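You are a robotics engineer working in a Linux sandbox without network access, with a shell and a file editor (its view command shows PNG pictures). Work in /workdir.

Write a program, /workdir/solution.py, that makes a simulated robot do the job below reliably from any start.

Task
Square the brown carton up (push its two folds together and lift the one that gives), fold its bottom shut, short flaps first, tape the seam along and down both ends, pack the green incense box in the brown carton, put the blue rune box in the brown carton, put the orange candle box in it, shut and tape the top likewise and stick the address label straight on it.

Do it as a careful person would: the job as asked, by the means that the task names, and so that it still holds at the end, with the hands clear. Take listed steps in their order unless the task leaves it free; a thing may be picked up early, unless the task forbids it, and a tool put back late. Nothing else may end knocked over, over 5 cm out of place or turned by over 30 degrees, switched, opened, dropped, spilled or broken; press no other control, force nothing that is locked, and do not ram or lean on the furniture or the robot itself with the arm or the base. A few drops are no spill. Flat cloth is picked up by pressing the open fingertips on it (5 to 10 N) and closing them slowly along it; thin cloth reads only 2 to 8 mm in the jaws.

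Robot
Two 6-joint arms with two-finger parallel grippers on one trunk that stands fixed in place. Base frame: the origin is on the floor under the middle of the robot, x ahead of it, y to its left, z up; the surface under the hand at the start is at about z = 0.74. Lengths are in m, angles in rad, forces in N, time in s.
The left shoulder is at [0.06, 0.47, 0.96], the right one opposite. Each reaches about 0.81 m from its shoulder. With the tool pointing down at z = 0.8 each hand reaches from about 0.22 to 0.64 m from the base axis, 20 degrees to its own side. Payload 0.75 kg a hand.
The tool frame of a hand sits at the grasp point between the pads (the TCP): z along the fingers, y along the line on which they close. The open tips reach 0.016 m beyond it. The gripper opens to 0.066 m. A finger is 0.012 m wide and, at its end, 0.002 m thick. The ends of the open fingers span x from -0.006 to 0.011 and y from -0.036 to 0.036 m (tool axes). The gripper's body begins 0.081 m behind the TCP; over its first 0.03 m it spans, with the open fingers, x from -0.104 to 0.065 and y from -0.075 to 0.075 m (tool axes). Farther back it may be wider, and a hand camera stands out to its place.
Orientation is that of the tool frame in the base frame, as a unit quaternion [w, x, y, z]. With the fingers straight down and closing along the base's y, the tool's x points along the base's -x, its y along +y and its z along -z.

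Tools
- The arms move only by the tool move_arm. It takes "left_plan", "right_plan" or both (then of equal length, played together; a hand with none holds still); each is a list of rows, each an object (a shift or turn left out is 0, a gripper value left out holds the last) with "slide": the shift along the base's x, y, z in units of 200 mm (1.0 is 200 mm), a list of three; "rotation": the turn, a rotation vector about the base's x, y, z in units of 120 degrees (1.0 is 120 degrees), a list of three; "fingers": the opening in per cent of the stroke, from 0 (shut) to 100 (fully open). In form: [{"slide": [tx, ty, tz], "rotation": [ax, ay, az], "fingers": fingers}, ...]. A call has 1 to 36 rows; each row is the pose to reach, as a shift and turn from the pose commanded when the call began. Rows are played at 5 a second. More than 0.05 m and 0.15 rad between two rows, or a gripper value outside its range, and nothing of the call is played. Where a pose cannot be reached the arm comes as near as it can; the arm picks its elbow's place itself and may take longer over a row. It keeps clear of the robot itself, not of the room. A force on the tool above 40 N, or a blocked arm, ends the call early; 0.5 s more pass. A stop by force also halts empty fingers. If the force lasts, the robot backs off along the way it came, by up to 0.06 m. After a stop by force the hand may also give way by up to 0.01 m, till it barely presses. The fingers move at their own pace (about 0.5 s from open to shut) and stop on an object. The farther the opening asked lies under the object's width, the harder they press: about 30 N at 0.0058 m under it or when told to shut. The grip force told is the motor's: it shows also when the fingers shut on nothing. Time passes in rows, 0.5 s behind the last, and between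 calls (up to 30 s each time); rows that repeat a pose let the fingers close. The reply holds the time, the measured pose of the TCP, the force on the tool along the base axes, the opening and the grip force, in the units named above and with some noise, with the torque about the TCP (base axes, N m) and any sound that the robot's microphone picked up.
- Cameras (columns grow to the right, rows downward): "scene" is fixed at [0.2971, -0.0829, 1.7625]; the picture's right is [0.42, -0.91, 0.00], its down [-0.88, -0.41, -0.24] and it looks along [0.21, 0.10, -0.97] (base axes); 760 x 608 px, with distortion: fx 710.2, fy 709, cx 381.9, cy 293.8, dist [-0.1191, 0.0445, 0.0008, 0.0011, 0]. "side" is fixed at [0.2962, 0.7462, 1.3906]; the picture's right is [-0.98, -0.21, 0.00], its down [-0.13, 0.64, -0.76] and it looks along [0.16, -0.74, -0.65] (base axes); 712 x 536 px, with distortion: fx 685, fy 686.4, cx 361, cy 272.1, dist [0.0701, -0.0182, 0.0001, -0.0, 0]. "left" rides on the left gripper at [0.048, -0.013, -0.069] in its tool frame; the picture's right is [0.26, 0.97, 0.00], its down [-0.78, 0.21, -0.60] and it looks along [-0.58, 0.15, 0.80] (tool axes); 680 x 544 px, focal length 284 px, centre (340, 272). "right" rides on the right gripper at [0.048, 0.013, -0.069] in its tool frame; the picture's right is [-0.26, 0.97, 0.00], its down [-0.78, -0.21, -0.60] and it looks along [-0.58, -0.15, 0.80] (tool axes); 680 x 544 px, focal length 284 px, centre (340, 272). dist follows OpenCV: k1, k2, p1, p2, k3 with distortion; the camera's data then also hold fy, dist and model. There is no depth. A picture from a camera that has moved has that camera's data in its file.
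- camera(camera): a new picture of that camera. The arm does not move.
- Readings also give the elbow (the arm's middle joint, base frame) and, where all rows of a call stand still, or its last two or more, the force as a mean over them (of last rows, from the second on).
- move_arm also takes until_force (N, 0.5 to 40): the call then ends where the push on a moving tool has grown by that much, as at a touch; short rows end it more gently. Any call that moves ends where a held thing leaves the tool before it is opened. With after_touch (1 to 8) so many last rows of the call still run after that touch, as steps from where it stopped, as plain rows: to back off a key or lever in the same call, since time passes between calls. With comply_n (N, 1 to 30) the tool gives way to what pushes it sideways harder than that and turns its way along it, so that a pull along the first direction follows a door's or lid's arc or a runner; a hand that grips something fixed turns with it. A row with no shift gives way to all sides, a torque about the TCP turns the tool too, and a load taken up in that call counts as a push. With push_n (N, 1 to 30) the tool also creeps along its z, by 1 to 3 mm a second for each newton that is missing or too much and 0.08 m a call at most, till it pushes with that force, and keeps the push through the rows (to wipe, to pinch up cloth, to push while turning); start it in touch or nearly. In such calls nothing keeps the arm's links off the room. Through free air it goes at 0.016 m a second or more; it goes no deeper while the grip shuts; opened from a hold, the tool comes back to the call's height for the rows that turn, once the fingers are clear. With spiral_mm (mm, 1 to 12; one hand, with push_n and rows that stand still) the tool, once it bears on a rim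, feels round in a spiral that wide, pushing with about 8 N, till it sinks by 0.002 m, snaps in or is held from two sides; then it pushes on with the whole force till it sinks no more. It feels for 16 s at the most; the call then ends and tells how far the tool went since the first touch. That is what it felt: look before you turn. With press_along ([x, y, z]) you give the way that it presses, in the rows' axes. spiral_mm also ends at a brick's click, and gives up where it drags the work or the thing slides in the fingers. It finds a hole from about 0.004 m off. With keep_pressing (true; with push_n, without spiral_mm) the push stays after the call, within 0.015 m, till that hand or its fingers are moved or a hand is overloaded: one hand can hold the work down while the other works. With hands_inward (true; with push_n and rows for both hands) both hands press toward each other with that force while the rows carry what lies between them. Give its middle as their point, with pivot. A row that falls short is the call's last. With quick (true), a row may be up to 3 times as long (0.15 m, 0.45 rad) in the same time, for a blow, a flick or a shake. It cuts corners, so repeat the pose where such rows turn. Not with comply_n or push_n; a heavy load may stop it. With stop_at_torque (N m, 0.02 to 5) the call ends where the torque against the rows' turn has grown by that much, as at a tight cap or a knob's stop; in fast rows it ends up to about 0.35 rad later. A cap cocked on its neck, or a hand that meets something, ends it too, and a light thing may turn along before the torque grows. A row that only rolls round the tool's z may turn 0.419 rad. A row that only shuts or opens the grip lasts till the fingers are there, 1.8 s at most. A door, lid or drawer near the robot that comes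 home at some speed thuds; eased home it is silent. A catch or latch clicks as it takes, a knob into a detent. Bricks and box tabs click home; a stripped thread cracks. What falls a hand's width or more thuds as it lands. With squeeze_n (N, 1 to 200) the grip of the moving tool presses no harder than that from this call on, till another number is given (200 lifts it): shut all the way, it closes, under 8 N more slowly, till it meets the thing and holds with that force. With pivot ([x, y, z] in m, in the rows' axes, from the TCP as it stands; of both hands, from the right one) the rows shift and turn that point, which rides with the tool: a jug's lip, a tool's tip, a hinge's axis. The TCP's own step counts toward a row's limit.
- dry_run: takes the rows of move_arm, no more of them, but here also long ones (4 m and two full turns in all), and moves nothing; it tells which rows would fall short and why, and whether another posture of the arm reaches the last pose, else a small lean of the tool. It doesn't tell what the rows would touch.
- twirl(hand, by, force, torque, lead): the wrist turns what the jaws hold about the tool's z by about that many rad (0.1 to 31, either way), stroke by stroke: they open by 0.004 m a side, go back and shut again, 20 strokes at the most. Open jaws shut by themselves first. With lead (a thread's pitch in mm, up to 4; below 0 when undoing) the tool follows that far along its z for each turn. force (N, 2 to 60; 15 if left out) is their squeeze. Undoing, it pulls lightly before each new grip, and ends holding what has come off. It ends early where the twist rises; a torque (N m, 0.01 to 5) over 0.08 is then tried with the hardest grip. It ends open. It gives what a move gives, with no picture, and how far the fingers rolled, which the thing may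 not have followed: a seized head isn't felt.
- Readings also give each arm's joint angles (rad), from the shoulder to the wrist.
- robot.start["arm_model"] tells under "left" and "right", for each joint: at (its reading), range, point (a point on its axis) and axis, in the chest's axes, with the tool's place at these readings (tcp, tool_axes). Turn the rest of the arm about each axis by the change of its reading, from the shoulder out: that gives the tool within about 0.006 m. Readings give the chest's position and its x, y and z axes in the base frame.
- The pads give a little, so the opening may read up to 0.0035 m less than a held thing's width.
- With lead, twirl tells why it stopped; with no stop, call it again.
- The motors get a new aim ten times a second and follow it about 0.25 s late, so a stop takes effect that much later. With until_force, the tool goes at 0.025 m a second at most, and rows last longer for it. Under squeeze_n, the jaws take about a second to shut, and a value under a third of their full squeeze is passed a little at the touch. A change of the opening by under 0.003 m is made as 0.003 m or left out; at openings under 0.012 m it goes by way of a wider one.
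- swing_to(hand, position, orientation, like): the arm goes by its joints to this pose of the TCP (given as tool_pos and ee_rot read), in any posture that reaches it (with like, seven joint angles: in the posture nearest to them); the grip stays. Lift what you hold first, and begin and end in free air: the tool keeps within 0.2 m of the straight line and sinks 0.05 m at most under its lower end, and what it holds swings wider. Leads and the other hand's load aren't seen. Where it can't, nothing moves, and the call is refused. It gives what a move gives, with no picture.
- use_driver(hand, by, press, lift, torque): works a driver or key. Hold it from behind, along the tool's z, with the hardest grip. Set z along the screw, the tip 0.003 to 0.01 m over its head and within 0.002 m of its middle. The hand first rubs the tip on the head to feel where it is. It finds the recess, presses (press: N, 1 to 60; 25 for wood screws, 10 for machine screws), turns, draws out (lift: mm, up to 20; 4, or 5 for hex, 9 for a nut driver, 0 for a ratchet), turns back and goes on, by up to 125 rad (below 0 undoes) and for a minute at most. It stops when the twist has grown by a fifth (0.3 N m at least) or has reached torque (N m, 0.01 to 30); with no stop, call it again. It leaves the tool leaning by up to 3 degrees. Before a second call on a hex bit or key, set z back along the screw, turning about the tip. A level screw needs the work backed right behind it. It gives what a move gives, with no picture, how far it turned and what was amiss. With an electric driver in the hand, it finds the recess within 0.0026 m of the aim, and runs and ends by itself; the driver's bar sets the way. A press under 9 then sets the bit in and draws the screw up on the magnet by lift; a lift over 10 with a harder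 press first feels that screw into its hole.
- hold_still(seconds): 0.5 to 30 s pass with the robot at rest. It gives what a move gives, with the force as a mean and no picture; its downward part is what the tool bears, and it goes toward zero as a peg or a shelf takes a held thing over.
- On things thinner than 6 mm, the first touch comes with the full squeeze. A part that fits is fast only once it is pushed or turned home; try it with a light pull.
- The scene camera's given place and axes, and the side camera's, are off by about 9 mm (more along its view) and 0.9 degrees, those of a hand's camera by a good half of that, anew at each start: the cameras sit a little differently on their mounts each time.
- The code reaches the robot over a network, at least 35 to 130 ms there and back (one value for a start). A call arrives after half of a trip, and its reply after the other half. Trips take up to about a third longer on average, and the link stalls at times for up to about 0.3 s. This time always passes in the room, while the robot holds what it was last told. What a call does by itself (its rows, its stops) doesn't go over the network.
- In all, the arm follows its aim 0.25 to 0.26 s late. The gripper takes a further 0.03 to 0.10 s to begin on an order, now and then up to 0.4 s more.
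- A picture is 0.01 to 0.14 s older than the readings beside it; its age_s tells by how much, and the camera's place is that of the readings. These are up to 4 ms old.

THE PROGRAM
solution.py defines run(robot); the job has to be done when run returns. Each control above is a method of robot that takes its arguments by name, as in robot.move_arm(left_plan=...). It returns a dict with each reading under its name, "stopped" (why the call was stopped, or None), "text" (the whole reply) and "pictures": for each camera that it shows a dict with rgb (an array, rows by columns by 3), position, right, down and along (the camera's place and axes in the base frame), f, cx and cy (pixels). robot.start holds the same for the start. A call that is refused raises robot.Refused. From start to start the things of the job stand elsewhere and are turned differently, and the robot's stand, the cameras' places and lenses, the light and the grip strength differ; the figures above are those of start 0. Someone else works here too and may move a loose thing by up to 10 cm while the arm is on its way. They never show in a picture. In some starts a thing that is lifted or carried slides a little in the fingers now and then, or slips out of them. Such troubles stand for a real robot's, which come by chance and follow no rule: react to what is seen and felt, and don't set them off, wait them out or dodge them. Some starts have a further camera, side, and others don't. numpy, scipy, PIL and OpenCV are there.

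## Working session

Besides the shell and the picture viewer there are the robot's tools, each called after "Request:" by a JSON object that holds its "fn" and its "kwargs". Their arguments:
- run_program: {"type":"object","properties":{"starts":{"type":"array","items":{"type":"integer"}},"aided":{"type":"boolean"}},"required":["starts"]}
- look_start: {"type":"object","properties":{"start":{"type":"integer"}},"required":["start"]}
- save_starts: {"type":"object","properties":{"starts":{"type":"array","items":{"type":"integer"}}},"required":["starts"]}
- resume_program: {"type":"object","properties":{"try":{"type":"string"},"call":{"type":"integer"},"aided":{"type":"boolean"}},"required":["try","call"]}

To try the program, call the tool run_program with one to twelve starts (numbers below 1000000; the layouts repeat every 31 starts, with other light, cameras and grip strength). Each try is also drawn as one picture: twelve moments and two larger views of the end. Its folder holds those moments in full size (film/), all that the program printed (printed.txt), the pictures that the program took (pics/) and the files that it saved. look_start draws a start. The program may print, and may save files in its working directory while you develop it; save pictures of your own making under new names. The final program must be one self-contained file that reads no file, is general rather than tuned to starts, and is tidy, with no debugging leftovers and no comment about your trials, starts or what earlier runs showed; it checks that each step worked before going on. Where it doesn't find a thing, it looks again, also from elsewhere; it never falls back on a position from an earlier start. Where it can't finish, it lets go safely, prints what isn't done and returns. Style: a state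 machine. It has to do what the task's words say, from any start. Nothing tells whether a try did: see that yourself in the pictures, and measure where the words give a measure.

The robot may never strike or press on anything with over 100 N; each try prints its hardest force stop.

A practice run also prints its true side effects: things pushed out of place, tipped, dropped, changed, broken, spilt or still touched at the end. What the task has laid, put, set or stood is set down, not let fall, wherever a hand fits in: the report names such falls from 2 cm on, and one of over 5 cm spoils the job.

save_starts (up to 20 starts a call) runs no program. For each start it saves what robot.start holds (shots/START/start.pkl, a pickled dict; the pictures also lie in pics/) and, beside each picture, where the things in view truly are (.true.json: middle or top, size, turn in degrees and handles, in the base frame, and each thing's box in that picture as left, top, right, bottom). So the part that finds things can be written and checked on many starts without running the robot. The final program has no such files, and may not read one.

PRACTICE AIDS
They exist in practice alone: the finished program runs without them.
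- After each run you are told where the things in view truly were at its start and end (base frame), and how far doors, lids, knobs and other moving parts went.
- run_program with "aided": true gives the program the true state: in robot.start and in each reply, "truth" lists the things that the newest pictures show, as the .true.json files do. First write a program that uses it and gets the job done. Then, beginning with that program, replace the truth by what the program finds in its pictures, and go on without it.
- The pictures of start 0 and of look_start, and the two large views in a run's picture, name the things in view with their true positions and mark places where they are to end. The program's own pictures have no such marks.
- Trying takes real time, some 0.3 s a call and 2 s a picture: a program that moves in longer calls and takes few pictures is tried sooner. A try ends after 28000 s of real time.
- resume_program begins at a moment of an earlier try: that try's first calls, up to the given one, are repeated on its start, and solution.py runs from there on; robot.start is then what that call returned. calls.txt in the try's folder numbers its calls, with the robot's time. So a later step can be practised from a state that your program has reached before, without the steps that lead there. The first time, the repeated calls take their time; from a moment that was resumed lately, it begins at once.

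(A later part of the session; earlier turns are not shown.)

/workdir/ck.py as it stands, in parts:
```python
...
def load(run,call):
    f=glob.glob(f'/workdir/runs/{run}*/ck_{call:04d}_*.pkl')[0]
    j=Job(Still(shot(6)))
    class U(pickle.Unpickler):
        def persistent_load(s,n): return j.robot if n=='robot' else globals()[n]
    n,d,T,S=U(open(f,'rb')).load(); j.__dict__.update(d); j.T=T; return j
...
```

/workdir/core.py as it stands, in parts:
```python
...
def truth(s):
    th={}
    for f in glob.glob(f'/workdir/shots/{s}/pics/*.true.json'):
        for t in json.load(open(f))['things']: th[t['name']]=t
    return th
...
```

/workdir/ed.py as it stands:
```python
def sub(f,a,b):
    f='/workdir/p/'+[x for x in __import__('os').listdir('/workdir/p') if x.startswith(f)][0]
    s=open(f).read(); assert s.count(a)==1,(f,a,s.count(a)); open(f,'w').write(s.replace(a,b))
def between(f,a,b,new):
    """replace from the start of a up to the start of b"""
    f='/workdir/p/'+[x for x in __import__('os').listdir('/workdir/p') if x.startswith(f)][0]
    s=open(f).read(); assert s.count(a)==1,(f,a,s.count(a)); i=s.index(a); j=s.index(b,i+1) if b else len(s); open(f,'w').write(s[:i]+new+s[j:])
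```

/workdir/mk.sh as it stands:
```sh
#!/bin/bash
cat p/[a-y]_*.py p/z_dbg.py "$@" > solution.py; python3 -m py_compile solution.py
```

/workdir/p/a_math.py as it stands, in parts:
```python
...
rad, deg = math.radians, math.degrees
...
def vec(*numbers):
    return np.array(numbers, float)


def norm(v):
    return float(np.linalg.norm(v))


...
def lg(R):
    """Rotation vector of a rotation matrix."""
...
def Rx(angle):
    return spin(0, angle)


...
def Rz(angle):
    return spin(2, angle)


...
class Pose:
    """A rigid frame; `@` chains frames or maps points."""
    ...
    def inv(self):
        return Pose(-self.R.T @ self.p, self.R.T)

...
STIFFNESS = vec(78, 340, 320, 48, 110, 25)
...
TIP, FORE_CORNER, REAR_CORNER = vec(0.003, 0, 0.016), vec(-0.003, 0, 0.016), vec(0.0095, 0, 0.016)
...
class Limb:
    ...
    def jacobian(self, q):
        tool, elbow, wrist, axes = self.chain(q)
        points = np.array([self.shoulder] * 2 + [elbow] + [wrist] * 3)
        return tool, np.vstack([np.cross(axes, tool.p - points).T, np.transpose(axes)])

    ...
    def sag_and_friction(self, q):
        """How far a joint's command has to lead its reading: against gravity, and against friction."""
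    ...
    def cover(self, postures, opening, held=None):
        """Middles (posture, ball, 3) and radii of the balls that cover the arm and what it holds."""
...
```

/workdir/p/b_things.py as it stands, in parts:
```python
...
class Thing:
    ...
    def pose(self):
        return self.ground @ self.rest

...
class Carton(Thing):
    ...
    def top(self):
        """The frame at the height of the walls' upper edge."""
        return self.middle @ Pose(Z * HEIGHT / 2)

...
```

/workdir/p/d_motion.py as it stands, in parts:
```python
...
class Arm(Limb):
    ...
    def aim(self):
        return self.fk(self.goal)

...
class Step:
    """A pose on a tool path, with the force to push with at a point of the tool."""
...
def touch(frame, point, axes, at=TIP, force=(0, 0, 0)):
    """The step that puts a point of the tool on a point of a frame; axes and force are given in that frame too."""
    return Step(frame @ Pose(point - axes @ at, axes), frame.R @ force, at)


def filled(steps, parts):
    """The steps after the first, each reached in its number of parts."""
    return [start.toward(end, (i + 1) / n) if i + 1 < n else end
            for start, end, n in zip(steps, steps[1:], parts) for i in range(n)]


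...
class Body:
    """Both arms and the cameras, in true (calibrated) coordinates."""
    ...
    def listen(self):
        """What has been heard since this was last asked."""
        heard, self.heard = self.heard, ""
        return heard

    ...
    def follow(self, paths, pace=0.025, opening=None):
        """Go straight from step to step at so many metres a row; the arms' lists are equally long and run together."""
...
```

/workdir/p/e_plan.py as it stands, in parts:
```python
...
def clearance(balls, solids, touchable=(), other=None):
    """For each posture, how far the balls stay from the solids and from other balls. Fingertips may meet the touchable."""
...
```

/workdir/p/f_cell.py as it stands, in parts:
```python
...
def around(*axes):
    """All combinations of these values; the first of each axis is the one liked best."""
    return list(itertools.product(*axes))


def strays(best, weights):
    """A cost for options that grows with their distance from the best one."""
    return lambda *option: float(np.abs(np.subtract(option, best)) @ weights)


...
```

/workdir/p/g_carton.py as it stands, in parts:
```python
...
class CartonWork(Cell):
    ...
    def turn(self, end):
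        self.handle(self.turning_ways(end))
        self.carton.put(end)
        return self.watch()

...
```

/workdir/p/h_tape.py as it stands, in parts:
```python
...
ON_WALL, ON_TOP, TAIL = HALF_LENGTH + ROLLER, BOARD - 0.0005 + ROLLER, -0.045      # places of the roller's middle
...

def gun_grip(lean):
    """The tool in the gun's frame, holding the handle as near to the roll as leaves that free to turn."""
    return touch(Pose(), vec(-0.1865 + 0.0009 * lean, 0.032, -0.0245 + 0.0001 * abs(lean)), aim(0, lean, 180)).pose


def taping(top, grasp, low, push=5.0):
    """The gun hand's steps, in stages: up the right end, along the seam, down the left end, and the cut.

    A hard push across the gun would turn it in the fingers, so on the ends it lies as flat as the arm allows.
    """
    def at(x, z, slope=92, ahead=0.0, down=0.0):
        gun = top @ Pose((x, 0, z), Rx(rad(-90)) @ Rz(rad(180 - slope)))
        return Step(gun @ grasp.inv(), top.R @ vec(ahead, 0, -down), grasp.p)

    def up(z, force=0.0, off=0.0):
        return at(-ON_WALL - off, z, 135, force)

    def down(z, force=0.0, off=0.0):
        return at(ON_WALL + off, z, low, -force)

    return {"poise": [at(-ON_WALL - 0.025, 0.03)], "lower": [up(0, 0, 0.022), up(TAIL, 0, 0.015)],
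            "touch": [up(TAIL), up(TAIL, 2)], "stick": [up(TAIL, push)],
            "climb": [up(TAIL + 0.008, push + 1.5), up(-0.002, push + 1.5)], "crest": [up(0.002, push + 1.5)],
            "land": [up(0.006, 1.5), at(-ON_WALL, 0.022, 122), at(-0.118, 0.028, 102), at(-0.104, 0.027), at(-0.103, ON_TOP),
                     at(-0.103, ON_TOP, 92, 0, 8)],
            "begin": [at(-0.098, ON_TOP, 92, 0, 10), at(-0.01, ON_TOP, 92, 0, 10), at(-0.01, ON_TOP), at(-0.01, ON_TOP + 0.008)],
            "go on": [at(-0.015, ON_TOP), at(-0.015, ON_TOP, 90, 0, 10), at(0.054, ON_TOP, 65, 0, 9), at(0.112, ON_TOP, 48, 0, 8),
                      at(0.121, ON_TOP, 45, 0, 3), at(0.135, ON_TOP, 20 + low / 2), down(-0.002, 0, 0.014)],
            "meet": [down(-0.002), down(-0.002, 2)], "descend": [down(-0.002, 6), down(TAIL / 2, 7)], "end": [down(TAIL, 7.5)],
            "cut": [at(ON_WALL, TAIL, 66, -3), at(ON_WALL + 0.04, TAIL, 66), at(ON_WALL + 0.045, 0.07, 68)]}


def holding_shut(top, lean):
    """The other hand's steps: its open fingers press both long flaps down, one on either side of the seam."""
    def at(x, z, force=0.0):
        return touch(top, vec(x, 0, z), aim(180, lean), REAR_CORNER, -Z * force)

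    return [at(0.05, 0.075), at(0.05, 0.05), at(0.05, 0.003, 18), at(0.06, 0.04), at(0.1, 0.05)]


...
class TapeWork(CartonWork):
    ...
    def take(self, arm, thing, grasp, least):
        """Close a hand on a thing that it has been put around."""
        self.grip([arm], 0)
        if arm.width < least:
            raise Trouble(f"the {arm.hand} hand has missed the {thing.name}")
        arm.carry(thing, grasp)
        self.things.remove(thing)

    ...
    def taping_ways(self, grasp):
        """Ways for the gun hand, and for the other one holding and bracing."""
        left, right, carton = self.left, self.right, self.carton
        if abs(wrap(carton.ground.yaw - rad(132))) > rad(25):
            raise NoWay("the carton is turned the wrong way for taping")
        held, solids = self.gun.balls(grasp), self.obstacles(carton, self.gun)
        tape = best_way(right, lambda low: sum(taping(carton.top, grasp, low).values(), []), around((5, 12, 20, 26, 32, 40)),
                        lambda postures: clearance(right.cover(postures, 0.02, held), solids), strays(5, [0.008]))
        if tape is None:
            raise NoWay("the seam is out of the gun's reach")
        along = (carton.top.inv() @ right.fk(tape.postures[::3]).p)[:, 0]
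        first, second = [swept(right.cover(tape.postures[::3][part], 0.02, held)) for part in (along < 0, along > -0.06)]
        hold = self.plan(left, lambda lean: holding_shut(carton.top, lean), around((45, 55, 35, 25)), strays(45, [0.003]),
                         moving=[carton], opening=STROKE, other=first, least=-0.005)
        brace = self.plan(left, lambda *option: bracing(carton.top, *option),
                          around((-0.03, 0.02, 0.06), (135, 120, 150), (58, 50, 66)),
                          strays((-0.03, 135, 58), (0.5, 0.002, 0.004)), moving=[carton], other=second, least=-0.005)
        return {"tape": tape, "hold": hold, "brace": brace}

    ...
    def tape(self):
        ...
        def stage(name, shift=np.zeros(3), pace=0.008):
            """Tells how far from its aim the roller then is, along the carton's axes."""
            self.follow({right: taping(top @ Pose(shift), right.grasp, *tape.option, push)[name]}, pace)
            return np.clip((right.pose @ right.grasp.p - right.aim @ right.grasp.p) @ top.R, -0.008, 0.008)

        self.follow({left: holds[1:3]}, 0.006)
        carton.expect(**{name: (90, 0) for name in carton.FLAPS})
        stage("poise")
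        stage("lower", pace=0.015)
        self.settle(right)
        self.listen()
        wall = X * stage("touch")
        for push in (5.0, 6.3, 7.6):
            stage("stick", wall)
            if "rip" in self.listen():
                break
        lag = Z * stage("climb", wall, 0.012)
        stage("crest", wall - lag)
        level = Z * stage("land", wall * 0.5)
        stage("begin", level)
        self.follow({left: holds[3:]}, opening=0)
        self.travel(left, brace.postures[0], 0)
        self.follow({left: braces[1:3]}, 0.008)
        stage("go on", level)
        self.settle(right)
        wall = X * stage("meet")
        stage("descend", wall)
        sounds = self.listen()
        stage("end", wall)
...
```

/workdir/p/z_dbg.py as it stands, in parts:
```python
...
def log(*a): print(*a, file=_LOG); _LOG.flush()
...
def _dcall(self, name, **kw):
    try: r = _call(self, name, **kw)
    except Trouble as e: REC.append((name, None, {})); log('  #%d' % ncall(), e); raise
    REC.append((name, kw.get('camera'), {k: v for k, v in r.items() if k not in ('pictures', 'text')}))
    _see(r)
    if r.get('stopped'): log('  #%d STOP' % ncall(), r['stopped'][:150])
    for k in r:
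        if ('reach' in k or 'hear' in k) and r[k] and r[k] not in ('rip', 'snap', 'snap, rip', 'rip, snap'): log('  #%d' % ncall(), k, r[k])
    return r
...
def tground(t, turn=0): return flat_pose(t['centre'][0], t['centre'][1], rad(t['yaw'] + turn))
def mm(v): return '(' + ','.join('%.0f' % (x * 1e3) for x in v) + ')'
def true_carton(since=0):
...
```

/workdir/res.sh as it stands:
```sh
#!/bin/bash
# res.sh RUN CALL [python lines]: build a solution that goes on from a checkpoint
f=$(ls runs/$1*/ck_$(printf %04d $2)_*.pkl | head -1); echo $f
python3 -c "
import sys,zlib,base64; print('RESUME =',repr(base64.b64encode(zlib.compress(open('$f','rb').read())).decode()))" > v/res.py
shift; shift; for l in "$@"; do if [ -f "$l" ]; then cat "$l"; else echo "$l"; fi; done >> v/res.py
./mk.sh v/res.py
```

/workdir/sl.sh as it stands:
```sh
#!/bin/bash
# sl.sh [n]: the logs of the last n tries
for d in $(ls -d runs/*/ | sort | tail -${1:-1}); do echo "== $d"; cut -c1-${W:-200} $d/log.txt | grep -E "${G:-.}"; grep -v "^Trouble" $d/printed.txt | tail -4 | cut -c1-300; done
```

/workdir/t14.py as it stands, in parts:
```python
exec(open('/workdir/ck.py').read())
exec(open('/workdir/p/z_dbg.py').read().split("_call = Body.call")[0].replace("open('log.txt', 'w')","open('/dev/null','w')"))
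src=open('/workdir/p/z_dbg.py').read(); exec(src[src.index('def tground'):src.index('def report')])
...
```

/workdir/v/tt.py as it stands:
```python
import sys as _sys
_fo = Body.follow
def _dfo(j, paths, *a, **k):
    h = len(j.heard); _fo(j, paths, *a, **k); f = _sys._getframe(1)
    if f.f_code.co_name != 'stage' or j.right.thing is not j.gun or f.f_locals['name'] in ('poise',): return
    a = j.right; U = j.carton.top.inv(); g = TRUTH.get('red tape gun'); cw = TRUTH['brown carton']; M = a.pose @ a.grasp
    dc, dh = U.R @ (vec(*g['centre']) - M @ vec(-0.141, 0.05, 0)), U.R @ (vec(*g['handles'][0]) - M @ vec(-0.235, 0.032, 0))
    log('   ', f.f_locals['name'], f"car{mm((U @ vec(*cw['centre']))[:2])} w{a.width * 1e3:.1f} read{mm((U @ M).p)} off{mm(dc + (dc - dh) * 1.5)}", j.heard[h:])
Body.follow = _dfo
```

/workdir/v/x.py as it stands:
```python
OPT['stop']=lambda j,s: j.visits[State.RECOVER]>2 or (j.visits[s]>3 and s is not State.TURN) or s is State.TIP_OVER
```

View /workdir/v/m.png

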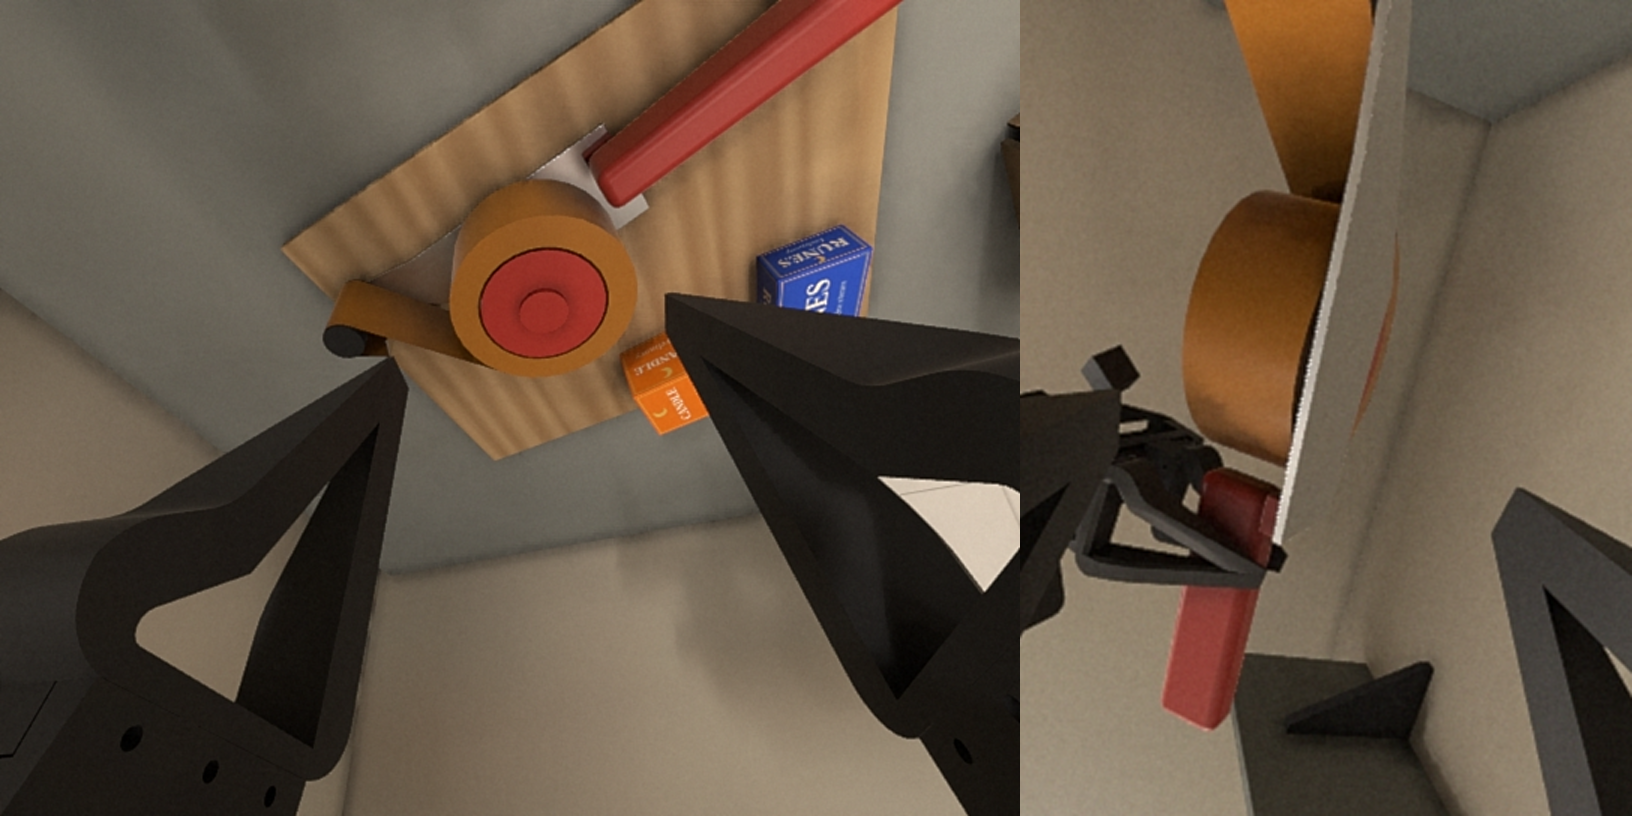

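```bash
cd /workdir; cat > t23.py <<'EOF'
exec(open('/workdir/ck.py').read())
import itertools
print(truth(6)['red tape gun'])
rec=pickle.load(open('runs/074_start42/rec.pkl','rb'))[1]
for h in('left','right'):
    w=[(round(r[h+'_gripper_width']*1e3,1)) for n,c,r in rec if h+'_gripper_width' in r and r[h+'_finger_force']>12]; print(h,[k for k,_ in itertools.groupby(w)])
F={}
for d in sorted(glob.glob('runs/0[5-7]*')):
    try: rec=pickle.load(open(d+'/rec.pkl','rb'))[1]
    except Exception: continue
    f=[r['right_finger_force'] for n,c,r in rec if isinstance(r,dict) and r.get('right_finger_force',0)>12]
    if f: F[d.split('start')[1]]=round(np.median(f))
print(F)
# true place of the fingertips in the gun's frame at the grip
for run,ck,call in (('079_start33',174,188),('079_start46',189,199),('073_start42',180,None),('073_start33',173,None),('073_start62',232,None),('072_start33',None,None),('073_start6',162,None)):
    if ck is None: continue
    j=load(run,ck); d=glob.glob(f'runs/{run}*')[0]; rec=pickle.load(open(d+'/rec.pkl','rb'))[1]
    i=next(i for i in range(ck,len(rec)) if 0.016<rec[i][2].get('right_gripper_width',0)<0.027); r=rec[i][2]; j.right.take(r)
    t=next(t for t in rec[i-1][2]['truth'] if t['name']=='red tape gun'); G=tground(t)@Pose((0.141,-0.05,0))@j.gun.rest
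    P=G.inv()@j.right.pose; t2=next(t for t in r['truth'] if t['name']=='red tape gun')
    print(run,'tip',mm(P@TIP),np.degrees(lg(P.R@aim(0,0,180).T)).round(1),'w %.1f'%(r['right_gripper_width']*1e3),'moved',mm(G.R.T@(vec(*t2['centre'])-t['centre'])),t2['yaw']-t['yaw'])
EOF
python3 t23.py
```

```text
Traceback (most recent call last):
  File "/workdir/t23.py", line 3, in <module>
    print(truth(6)['red tape gun'])
          ~~~~~~~~^^^^^^^^^^^^^^^^
KeyError: 'red tape gun'
```

```bash
cd /workdir; sed -i "s/print(truth(6)\['red tape gun'\])/print(truth(7).get('red tape gun'))/" t23.py; python3 t23.py 2>&1 | cut -c1-400
```

```text
{'name': 'red tape gun', 'centre': [0.506, -0.355, 0.778], 'size': [0.307, 0.125, 0.058], 'yaw': -150.0, 'tilt': 0, 'foot_top_z': [0.749, 0.807], 'handles': [[0.578, -0.292, 0.778]]}
left [2.6, 0.0, 34.3, 0.0, 2.6, 0.0]
right [3.1, 2.6, 2.9, 2.6, 0.0, 51.5, 54.3, 0.0, 2.6, 3.6, 0.0, 19.8, 20.5, 19.5, 19.8, 19.5, 20.3, 20.0, 19.5, 0.0]
Traceback (most recent call last):
  File "/workdir/t23.py", line 11, in <module>
    f=[r['right_finger_force'] for n,c,r in rec if isinstance(r,dict) and r.get('right_finger_force',0)>12]
                                   ^^^^^
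ValueError: too many values to unpack (expected 3)
```

```bash
cd /workdir; sed -i "s/f=\[r\['right_finger_force'\] for n,c,r in rec if/f=[r['right_finger_force'] for r in [x[-1] for x in rec] if/" t23.py; python3 t23.py 2>&1 | cut -c1-400 | tail -9
```

```text
{'name': 'red tape gun', 'centre': [0.506, -0.355, 0.778], 'size': [0.307, 0.125, 0.058], 'yaw': -150.0, 'tilt': 0, 'foot_top_z': [0.749, 0.807], 'handles': [[0.578, -0.292, 0.778]]}
left [2.6, 0.0, 34.3, 0.0, 2.6, 0.0]
right [3.1, 2.6, 2.9, 2.6, 0.0, 51.5, 54.3, 0.0, 2.6, 3.6, 0.0, 19.8, 20.5, 19.5, 19.8, 19.5, 20.3, 20.0, 19.5, 0.0]
Traceback (most recent call last):
  File "/workdir/t23.py", line 11, in <module>
    f=[r['right_finger_force'] for r in [x[-1] for x in rec] if isinstance(r,dict) and r.get('right_finger_force',0)>12]
                                         ~^^^^
KeyError: -1
```

```bash
cd /workdir; sed -i "s/\[x\[-1\] for x in rec\]/[x[-1] if isinstance(x,tuple) else x for x in rec]/" t23.py; python3 t23.py 2>&1 | cut -c1-400 | tail -8
```

```text
079_start46 tip (-201,37,-23) [ 0.3 15.   0.3] w 21.8 moved (0,1,0) -1.0
073_start42 tip (-183,26,-24) [-0.6  5.2 -0. ] w 19.8 moved (0,0,0) 0.0
073_start33 tip (-200,34,-24) [ 0.2 15.1 -0.4] w 21.6 moved (0,0,0) 0.0
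073_start62 tip (-191,32,-24) [  1.2   4.5 -15.3] w 23.2 moved (3,-9,0) -9.0
Traceback (most recent call last):
  File "/workdir/t23.py", line 19, in <module>
    t=next(t for t in rec[i-1][2]['truth'] if t['name']=='red tape gun'); G=tground(t)@Pose((0.141,-0.05,0))@j.gun.rest
StopIteration
```

```bash
cd /workdir; python3 t23.py 2>&1 | cut -c1-400 | sed -n 4,6p; python3 - <<'EOF'
import cv2,numpy as np
a=cv2.imread('/workdir/runs/079_start46/pics/220_right.png')[60:300,200:480]; b=cv2.imread('/workdir/runs/079_start46/pics/245_left.png')[200:320,300:440]
f=lambda im,s: (255*(cv2.resize(im,s,interpolation=cv2.INTER_CUBIC)/255.)**0.6).astype('u1')
cv2.imwrite('/workdir/v/m.png',cv2.hconcat([f(a,(700,600)),f(b,(700,600))]))
EOF
```

```text
{'6': 33, '33': 33, '42': 20, '62': 32, '46': 23}
079_start33 tip (-193,32,-24) [-0.3  7.6 -0.2] w 21.6 moved (0,0,0) 1.0
079_start46 tip (-201,37,-23) [ 0.3 15.   0.3] w 21.8 moved (0,1,0) -1.0
```

View /workdir/v/m.png

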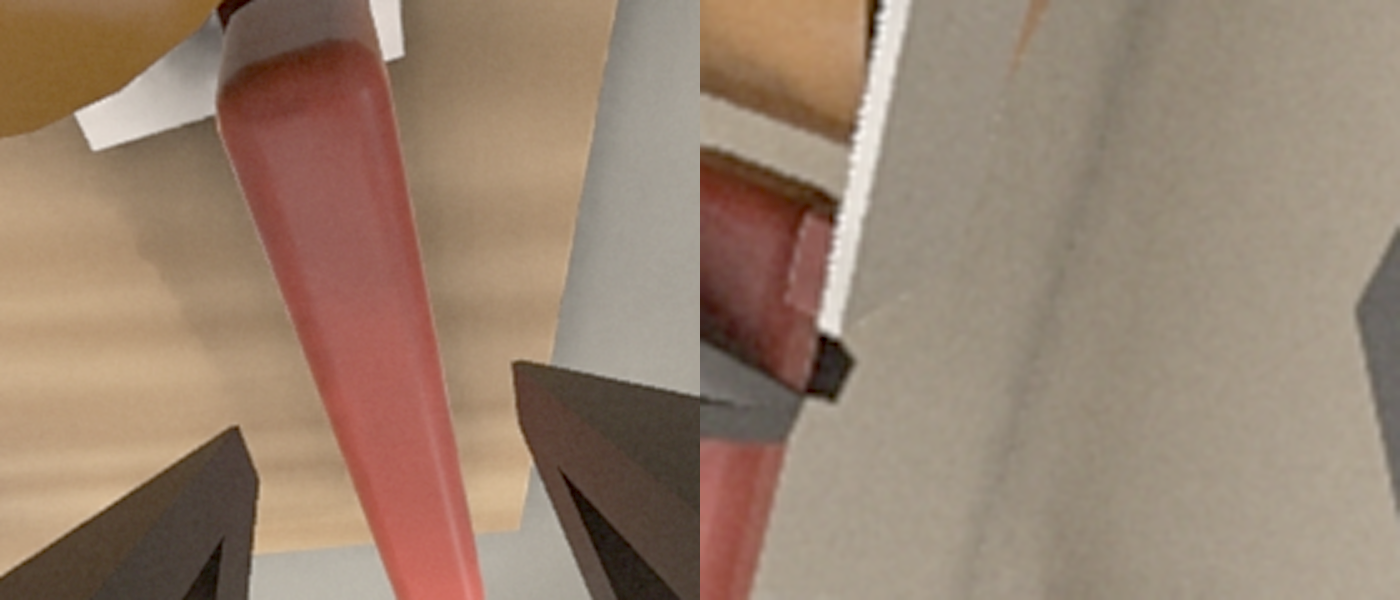

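```bash
cd /workdir; cat > v/e.py <<'EOF'
exec(open('/workdir/ed.py').read())
between('h_','def gun_grip(lean):','def holding_shut','''def gun_grip(lean):
    """The tool in the gun's frame: only the pads are on the handle, as near to the roll as leaves that free to turn."""
    return touch(Pose(), vec(-0.177 + 0.0008 * lean, 0.032, -0.0135), aim(0, lean, 180)).pose


def taping(top, grasp, steep, low, push=5.0):
    """The gun hand's steps, in stages: up the right end, along the seam, down the left end, and the cut.

    A hard push across the gun would turn it in the fingers, so on the ends it lies as flat as the arm allows.
    """
    def at(x, z, slope=92, ahead=0.0, down=0.0):
        gun = top @ Pose((x, 0, z), Rx(rad(-90)) @ Rz(rad(180 - slope)))
        return Step(gun @ grasp.inv(), top.R @ vec(ahead, 0, -down), grasp.p)

    def up(z, force=0.0, off=0.0):
        return at(-ON_WALL - off, z, steep, force)

    def down(z, force=0.0, off=0.0):
        return at(ON_WALL + off, z, low, -force)

    return {"poise": [at(-ON_WALL - 0.025, 0.03)], "lower": [up(0, 0, 0.022), up(TAIL, 0, 0.015)],
            "touch": [up(TAIL), up(TAIL, 2)], "stick": [up(TAIL, push)],
            "climb": [up(TAIL + 0.008, push + 1.5), up(-0.005, push + 1.5)], "crest": [up(0, push + 1.5)],
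            "rise": [up(-0.001, 2), at(-ON_WALL, -0.002, 92, 2)],
            "land": [at(-ON_WALL - 0.001, 0.003), at(-ON_WALL, 0.018), at(-0.118, 0.025), at(-0.105, 0.025), at(-0.104, ON_TOP),
                     at(-0.104, ON_TOP, 92, 0, 8)],
            "begin": [at(-0.098, ON_TOP, 92, 0, 10), at(-0.01, ON_TOP, 92, 0, 10), at(-0.01, ON_TOP), at(-0.01, ON_TOP + 0.008)],
            "go on": [at(-0.015, ON_TOP), at(-0.015, ON_TOP, 90, 0, 10), at(0.054, ON_TOP, 65, 0, 9), at(0.112, ON_TOP, 48, 0, 8),
                      at(0.121, ON_TOP, 45, 0, 3), at(0.135, ON_TOP, 20 + low / 2), down(-0.002, 0, 0.014)],
            "meet": [down(-0.002), down(-0.002, 2)], "descend": [down(-0.002, 6), down(TAIL / 2, 7)], "end": [down(TAIL, 7.5)],
            "cut": [at(ON_WALL, TAIL, 66, -3), at(ON_WALL + 0.04, TAIL, 66), at(ON_WALL + 0.045, 0.07, 68)]}


''')
sub('h_','''lambda low: sum(taping(carton.top, grasp, low).values(), []), around((5, 12, 20, 26, 32, 40)),
                        lambda postures: clearance(right.cover(postures, 0.02, held), solids), strays(5, [0.008]))''','''lambda *slopes: sum(taping(carton.top, grasp, *slopes).values(), []),
                        around((160, 152, 144, 135), (5, 12, 20, 26, 32, 40)),
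                        lambda postures: clearance(right.cover(postures, 0.02, held), solids), strays((160, 5), (0.005, 0.007)))''')
between('h_','        wall = X * stage("touch")','        stage("begin", level)','''        wall = touched = X * stage("touch")
        for push in (5.0, 5.5, 6.0, 6.5):
            given = X * stage("stick", wall)
            if "rip" in self.listen():
                break
            wall = wall + given
        off = stage("climb", wall, 0.012)
        given = wall[0] + off[0] - touched[0]
        stage("crest", wall + Z * (0.8 * given - off[2]))
        wall = wall + X * stage("rise", wall)
        level = Z * stage("land", wall)
''')
sub('h_','''            return np.clip((right.pose @ right.grasp.p - right.aim @ right.grasp.p) @ top.R, -0.008, 0.008)''','''            return np.clip((right.pose @ right.grasp.p - right.aim @ right.grasp.p) @ top.R, -0.012, 0.012)''')
EOF
python3 v/e.py; python3 - <<'EOF'
s=open('/workdir/v/tt.py').read()
s=s.replace("if f.f_code.co_name != 'stage' or j.right.thing is not j.gun or f.f_locals['name'] in ('poise',): return","if f.f_code.co_name not in ('stage', 'tape') or j.right.thing is not j.gun or f.f_locals.get('name') in ('poise',): return")
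s=s.replace("f.f_locals['name'], f\"car{mm((U @ vec(*cw['centre']))[:2])}","f.f_locals.get('name', 'L' + mm(U.R @ (j.left.pose.p - j.left.aim.p))), f\"car{mm(U @ true_carton(0)[0].p) if true_carton(0) else ''}{cw['yaw']:.0f}")
s=s.replace("Body.follow = _dfo","Body.follow = _dfo\n_wrap(TapeWork, 'taping_ways', lambda j, r, g: TW.__setitem__(0, [w.option for w in r.values()]))\nTW = [0]\n_wrap(TapeWork, 'tape', lambda j, r: log(TW))")
open('/workdir/v/tt.py','w').write(s)
s=open('/workdir/p/z_dbg.py').read()
s=s.replace("r[k] not in ('rip', 'snap', 'snap, rip', 'rip, snap')","str(r[k]).replace('rip', '').replace('snap', '').strip(', ')")
open('/workdir/p/z_dbg.py','w').write(s)
EOF
echo "OPT['stop']=lambda j,s: j.visits[State.RECOVER]>1 or j.strips>1 or s is State.INSPECT" > v/x.py; ./res.sh 079_start46 189 v/tt.py v/x.py; grep -c . runs/079_start46/calls.txt; sed -n 187,191p runs/079_start46/calls.txt | cut -c1-100
```

```text
runs/079_start46/ck_0189_TAKE_GUN.pkl
284
187 362.7 s move_arm
188 362.7 s camera
189 362.9 s camera
190 363.8 s camera
191 367.9 s move_arm
```

Request:
{"fn": "resume_program", "kwargs": {"try": "079_start46", "call": 189, "aided": true}}

```text
start 46: the program ran to its end; ended at 570 s after 96 calls; force stops 0; side effects: order gun is still touched; picture: runs/080_start46/film.png
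truly, at the start (base frame, m): brown carton middle [0.415, 0.035, 0.742], turned -90.0 degrees; green incense box middle [0.54, 0.415, 0.762], turned 178.0 degrees; brown carton inside top [0.37, 0.035, 0.818], turned -90.0 degrees; blue rune box middle [0.52, -0.302, 0.765], turned -173.0 degrees; orange candle box middle [0.556, -0.397, 0.774], turned -162.0 degrees; address label middle [0.528, 0.28, 0.824], turned 175.0 degrees; brown carton back bottom flap middle [0.326, -0.115, 0.751], turned to 0.0 degrees (shut 90.0, open 0.0); brown carton back wall middle [0.415, -0.115, 0.751], turned to 178.0 degrees (shut 90.0, open 0.0); brown carton front bottom flap middle [0.326, 0.035, 0.742], turned to 0.0 degrees (shut 90.0, open 0.0); brown carton back top flap middle [0.504, -0.115, 0.751], turned to 0.0 degrees (shut 90.0, open 0.0); brown carton left bottom flap middle [0.33, 0.07, 0.748], turned to 0.0 degrees (shut 90.0, open 0.0); brown carton left wall middle [0.415, 0.07, 0.748], turned to 2.0 degrees (shut 90.0, open 0.0); brown carton front top flap middle [0.504, 0.035, 0.742], turned to 0.0 degrees (shut 90.0, open 0.0); brown carton left top flap middle [0.5, 0.07, 0.748], turned to 0.0 degrees (shut 90.0, open 0.0); label feeder middle [0.525, 0.254, 0.786], turned 175.0 degrees
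truly, at the end (base frame, m): brown carton middle [0.412, -0.104, 0.866], turned -55.0 degrees; green incense box middle [0.54, 0.414, 0.762], turned 178.0 degrees; brown carton inside top [0.474, -0.059, 0.911], turned -55.0 degrees; blue rune box middle [0.52, -0.302, 0.765], turned -173.0 degrees; orange candle box middle [0.556, -0.397, 0.774], turned -162.0 degrees; address label middle [0.528, 0.28, 0.824], turned 175.0 degrees; brown carton back bottom flap middle [0.509, -0.041, 0.917], turned to 90.3 degrees (shut 90.0, open 0.0); red tape gun middle [0.345, 0.09, 1.134], turned -57.0 degrees; brown carton left bottom flap middle [0.433, -0.002, 0.913], turned to 90.0 degrees (shut 90.0, open 0.0); brown carton front bottom flap middle [0.443, -0.082, 0.917], turned to 90.1 degrees (shut 90.0, open 0.0); brown carton back wall middle [0.54, -0.019, 0.866], turned to 91.9 degrees (shut 90.0, open 0.0); brown carton left wall middle [0.412, 0.03, 0.866], turned to 88.1 degrees (shut 90.0, open 0.0); brown carton right bottom flap middle [0.519, -0.121, 0.913], turned to 90.0 degrees (shut 90.0, open 0.0); brown carton right wall middle [0.54, -0.153, 0.866], turned to 88.1 degrees (shut 90.0, open 0.0); brown carton back top flap middle [0.539, -0.02, 0.778], turned to 1.1 degrees (shut 90.0, open 0.0); brown carton left top flap middle [0.412, 0.03, 0.782], turned to 0.0 degrees (shut 90.0, open 0.0)
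truly, parts that move: brown carton back bottom flap turns from 90 (shut) to 0 (open) degrees: 0 at the start, -1.4 to 90.3 on the way, 90.3 at the end; brown carton back wall turns from 90 (shut) to 0 (open) degrees: 178 at the start, 70.5 to 178 on the way, 91.9 at the end; brown carton front bottom flap turns from 90 (shut) to 0 (open) degrees: 0 at the start, -1.5 to 90.3 on the way, 90.1 at the end; brown carton back top flap turns from 90 (shut) to 0 (open) degrees: 0 at the start, -0.4 to 6.6 on the way, 1.1 at the end; brown carton left bottom flap turns from 90 (shut) to 0 (open) degrees: 0 at the start, -20 to 92.1 on the way, 90 at the end; brown carton left wall turns from 90 (shut) to 0 (open) degrees: 2 at the start, 2 to 109.5 on the way, 88.1 at the end; brown carton front top flap turns from 90 (shut) to 0 (open) degrees: 0 at the start, -3.3 to 2.1 on the way, -1.2 at the end; brown carton left top flap turns from 90 (shut) to 0 (open) degrees: 0 at the start, 0 to 0 on the way, 0 at the end
```

```bash
cd /workdir; ./sl.sh 1
```

```text
== runs/080_start46/
189 TAKE_GUN cf0.89 M (456,-67,866) h124 86 78 78 47 53 | T d(4,1,0) dh0.2 tilt0 88 88 88 46 52 / 0 -0 -0 1
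    L(4,1,-2) car(2,4,-51)-56 w21.8 read(-147,-6,27) off(4,1,5) 
    lower car(1,4,-51)-56 w21.8 read(-138,0,-40) off(-4,2,3) 
    touch car(1,4,-51)-56 w21.8 read(-122,1,-49) off(-4,1,3) 
    stick car(1,4,-51)-56 w21.8 read(-122,1,-48) off(-4,1,1) rip
    climb car(1,4,-51)-56 w21.8 read(-121,1,-9) off(-5,-0,-1) rip
    crest car(1,4,-51)-56 w22.1 read(-121,1,1) off(-8,0,-3) 
    rise car(1,4,-51)-56 w22.0 read(-120,-0,-6) off(-6,-3,5) rip
    land car(2,4,-51)-56 w21.8 read(-103,0,12) off(3,-3,2) rip
    begin car(2,4,-51)-56 w21.8 read(-14,-1,17) off(4,-1,3) rip, rip
    L(1,-0,1) car(7,-12,-51)-58 w21.8 read(-13,-1,19) off(3,-1,2) 
    L(2,-5,-2) car(7,-12,-51)-58 w21.8 read(-12,-2,21) off(3,1,3) 
    go on car(7,-12,-51)-58 w21.8 read(138,-3,0) off(5,5,-3) rip, ripsnap
    meet car(7,-11,-51)-58 w21.8 read(131,1,-5) off(5,6,-4) 
    descend car(7,-11,-51)-58 w21.8 read(129,-1,-20) off(4,8,-8) 
    end car(7,-11,-51)-58 w22.0 read(129,-1,-41) off(4,8,-9) 
    cut car(7,-11,-51)-58 w23.3 read(179,2,65) off(23,4,-9) 
    L(1,-4,-1) car(7,-11,-51)-58 w23.1 read(180,1,67) off(25,3,-9) 
[[(160, 5), (45,), (0.02, 135, 58)]]
202 TAPE rg0.79/14(-2,2,-5) cf0.80 FLAWED M (456,-68,866) h124 86 90 90 90 90 | T d(-5,-12,0) dh1.9 tilt0 88 90 90 90 90 / 0 -0 -1 1
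    L(2,2,-2) car(-7,-5,-51)-58 w21.8 read(-155,9,32) off(3,2,4) 
    lower car(-7,-5,-51)-58 w21.8 read(-138,-1,-43) off(-5,1,-1) 
    touch car(-7,-5,-51)-58 w21.8 read(-131,1,-47) off(-5,1,-0) 
    stick car(-7,-5,-51)-58 w21.8 read(-131,-1,-44) off(-6,1,-4) rip
    climb car(-7,-5,-51)-58 w22.4 read(-129,2,-10) off(-11,3,-8) rip
    crest car(-7,-5,-51)-58 w22.4 read(-129,2,2) off(-12,1,-10) rip
    rise car(-7,-5,-51)-58 w22.0 read(-127,-0,-6) off(-7,2,6) rip
    land car(-7,-5,-51)-58 w21.8 read(-107,-1,13) off(-1,3,5) rip
    begin car(-7,-5,-51)-58 w21.8 read(-13,-1,17) off(1,3,2) rip, rip
    L(-0,0,-2) car(-4,-14,-51)-58 w21.8 read(-13,-1,18) off(-1,4,5) 
    L(3,-2,-2) car(-4,-14,-51)-58 w21.8 read(-12,-2,21) off(1,4,3) 
    go on car(-4,-14,-51)-58 w21.8 read(137,-3,-0) off(4,7,0) snap
    meet car(-4,-13,-51)-58 w21.8 read(123,-1,-6) off(4,8,-2) 
    descend car(-13,-13,-51)-56 w21.8 read(109,-3,-21) off(4,11,-5) 
    end car(-13,-13,-51)-56 w21.8 read(109,-4,-43) off(4,10,-4) 
    cut car(-16,-13,-51)-55 w23.4 read(171,-0,66) off(24,5,-10) 
    L(-0,-3,-1) car(-16,-13,-51)-55 w23.4 read(171,0,69) off(24,5,-10) 
[[(160, 5), (45,), (0.02, 135, 58)]]
245 TAPE rg0.60/13(5,-6,-4) cf0.70 FLAWED M (456,-56,866) h126 86 90 90 90 90 | T d(-20,6,0) dh0.9 tilt0 88 90 90 90 90 / 0 -0 -1 1
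calls 285 cpu 5
```

```bash
cd /workdir; ls runs/080_start46/film runs/080_start46/pics | tr '\n' ' '; grep -n "heard" runs/080_start46/printed.txt | head -3
```

```text
runs/080_start46/film: 00_0s.png 01_30s.png 02_54s.png 03_77s.png 04_129s.png 05_186s.png 06_243s.png 07_307s.png 08_363s.png 09_406s.png 10_491s.png 11_570s.png  runs/080_start46/pics: 221_scene.json 221_scene.png 222_scene.json 222_scene.png 224_right.json 224_right.png 228_right.json 228_right.png 246_left.json 246_left.png 247_scene.json 247_scene.png 249_left.json 249_left.png 250_right.json 250_right.png 251_scene.json 251_scene.png 287_left.json 287_left.png 288_scene.json 288_scene.png 292_left.json 292_left.png 293_right.json 293_right.png 294_scene.json 294_scene.png 
```

View /workdir/runs/080_start46/film.png

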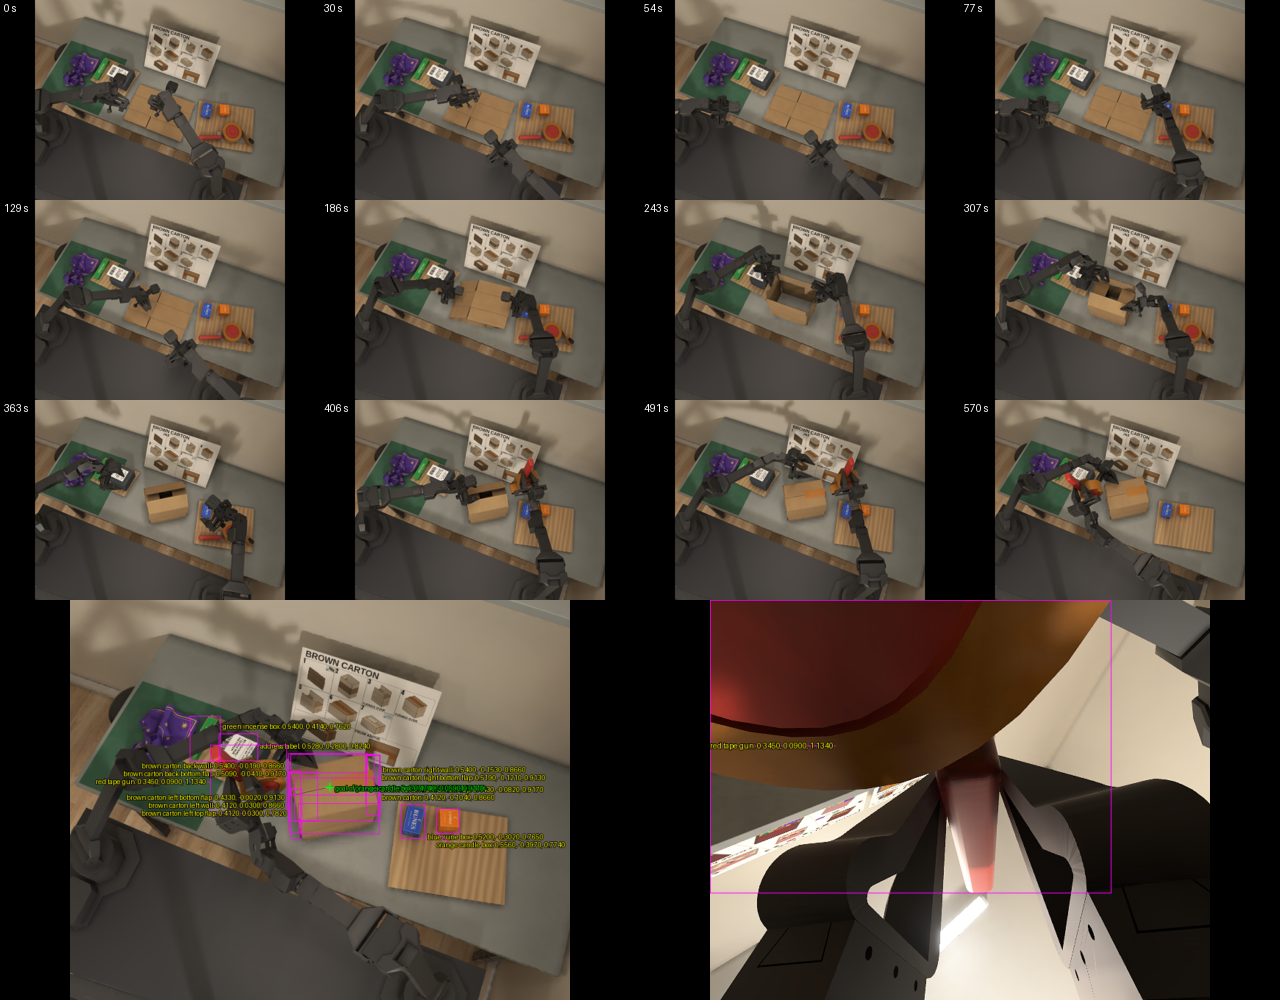

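```bash
cd /workdir; python3 - <<'EOF'
exec(open('/workdir/ed.py').read())
sub('h_','self.follow({left: holds[3:]}, opening=0)','self.follow({left: holds[3:]})')
EOF
cat > v/fine.py <<'EOF'
def est(arm):
    sag,fr=arm.sag_and_friction(arm.q); tool,J=arm.jacobian(arm.q); f,p=arm.load
    tau=(arm.asked-arm.read-sag-fr*arm.rub-arm.trim)*STIFFNESS-J.T@np.r_[f,np.cross(tool.R@p,f)]
    r=tool.R@arm.grasp.p; A=(J[:3]+np.cross(J[3:].T,r).T).T; w=1/(fr*STIFFNESS)
    return np.linalg.lstsq(A*w[:,None],tau*w,rcond=None)[0]
_f2 = Body.follow
def _fine(j, paths, *a, **k):
    f = _sys._getframe(1)
    if f.f_code.co_name == 'stage' and f.f_locals['name'] in FINE:
        steps = [Step(j.right.aim, j.right.force)] + paths[j.right]
        for s in filled(steps, [max(1, round(norm(x.pose @ j.right.grasp.p - y.pose @ j.right.grasp.p) / 0.014)) for x, y in zip(steps, steps[1:])]):
            def stage(name): _f2(j, {j.right: [s]}, *a, **k); 
            stage('%s' % np.round(j.carton.top.R.T @ s.force)); log('         F', np.round(j.carton.top.R.T @ est(j.right), 1), 'aimz', mm((j.carton.top.inv() @ j.right.aim @ j.right.grasp.p)[2:]), 'L', mm(j.carton.top.R.T @ (j.left.pose.p - j.left.aim.p)))
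    elif f.f_code.co_name == 'stage':
        def stage(name): _f2(j, paths, *a, **k)
        stage(f.f_locals['name'])
    else: _f2(j, paths, *a, **k)
Body.follow = _fine
FINE = ('go on',)
EOF
echo "OPT['stop']=lambda j,s: j.visits[State.RECOVER]>1 or j.strips>0 or s is State.INSPECT" > v/x.py; ./res.sh 080_start46 202 v/tt.py v/fine.py v/x.py
```

```text
runs/080_start46/ck_0202_TAPE.pkl
```

Request:
{"fn": "resume_program", "kwargs": {"try": "080_start46", "call": 202, "aided": true}}

```text
start 46: the program ran to its end; ended at 488 s after 57 calls; force stops 0; side effects: order gun is still touched; picture: runs/081_start46/film.png
truly, at the start (base frame, m): brown carton middle [0.415, 0.035, 0.742], turned -90.0 degrees; green incense box middle [0.54, 0.415, 0.762], turned 178.0 degrees; brown carton inside top [0.37, 0.035, 0.818], turned -90.0 degrees; blue rune box middle [0.52, -0.302, 0.765], turned -173.0 degrees; orange candle box middle [0.556, -0.397, 0.774], turned -162.0 degrees; address label middle [0.528, 0.28, 0.824], turned 175.0 degrees; brown carton back bottom flap middle [0.326, -0.115, 0.751], turned to 0.0 degrees (shut 90.0, open 0.0); brown carton back wall middle [0.415, -0.115, 0.751], turned to 178.0 degrees (shut 90.0, open 0.0); brown carton front bottom flap middle [0.326, 0.035, 0.742], turned to 0.0 degrees (shut 90.0, open 0.0); brown carton back top flap middle [0.504, -0.115, 0.751], turned to 0.0 degrees (shut 90.0, open 0.0); brown carton left bottom flap middle [0.33, 0.07, 0.748], turned to 0.0 degrees (shut 90.0, open 0.0); brown carton left wall middle [0.415, 0.07, 0.748], turned to 2.0 degrees (shut 90.0, open 0.0); brown carton front top flap middle [0.504, 0.035, 0.742], turned to 0.0 degrees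 (shut 90.0, open 0.0); brown carton left top flap middle [0.5, 0.07, 0.748], turned to 0.0 degrees (shut 90.0, open 0.0); label feeder middle [0.525, 0.254, 0.786], turned 175.0 degrees
truly, at the end (base frame, m): brown carton middle [0.385, -0.105, 0.866], turned -56.0 degrees; green incense box middle [0.54, 0.414, 0.762], turned 178.0 degrees; brown carton inside top [0.448, -0.062, 0.911], turned -56.0 degrees; blue rune box middle [0.52, -0.302, 0.765], turned -173.0 degrees; orange candle box middle [0.556, -0.397, 0.774], turned -162.0 degrees; address label middle [0.528, 0.28, 0.824], turned 175.0 degrees; brown carton back bottom flap middle [0.483, -0.044, 0.917], turned to 90.3 degrees (shut 90.0, open 0.0); red tape gun middle [0.347, 0.084, 1.137], turned -57.0 degrees; brown carton left bottom flap middle [0.407, -0.004, 0.913], turned to 90.0 degrees (shut 90.0, open 0.0); brown carton back wall middle [0.514, -0.022, 0.866], turned to 91.9 degrees (shut 90.0, open 0.0); brown carton front bottom flap middle [0.416, -0.084, 0.917], turned to 90.2 degrees (shut 90.0, open 0.0); brown carton right bottom flap middle [0.492, -0.124, 0.913], turned to 90.0 degrees (shut 90.0, open 0.0); brown carton left wall middle [0.386, 0.029, 0.866], turned to 88.1 degrees (shut 90.0, open 0.0); brown carton right wall middle [0.513, -0.156, 0.866], turned to 88.1 degrees (shut 90.0, open 0.0); brown carton back top flap middle [0.514, -0.023, 0.778], turned to 0.5 degrees (shut 90.0, open 0.0); brown carton left top flap middle [0.386, 0.029, 0.782], turned to 0.0 degrees (shut 90.0, open 0.0)
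truly, parts that move: brown carton back bottom flap turns from 90 (shut) to 0 (open) degrees: 0 at the start, 0 to 90.3 on the way, 90.3 at the end; brown carton back wall turns from 90 (shut) to 0 (open) degrees: 178 at the start, 91.9 to 178 on the way, 91.9 at the end; brown carton front bottom flap turns from 90 (shut) to 0 (open) degrees: 0 at the start, 0 to 90.3 on the way, 90.2 at the end; brown carton back top flap turns from 90 (shut) to 0 (open) degrees: 0 at the start, 0 to 0.8 on the way, 0.5 at the end; brown carton left bottom flap turns from 90 (shut) to 0 (open) degrees: 0 at the start, 0 to 90 on the way, 90 at the end; brown carton left wall turns from 90 (shut) to 0 (open) degrees: 2 at the start, 2 to 88.1 on the way, 88.1 at the end; brown carton front top flap turns from 90 (shut) to 0 (open) degrees: 0 at the start, -0.4 to 0.2 on the way, 0.2 at the end; brown carton left top flap turns from 90 (shut) to 0 (open) degrees: 0 at the start, 0 to 0 on the way, 0 at the end
```

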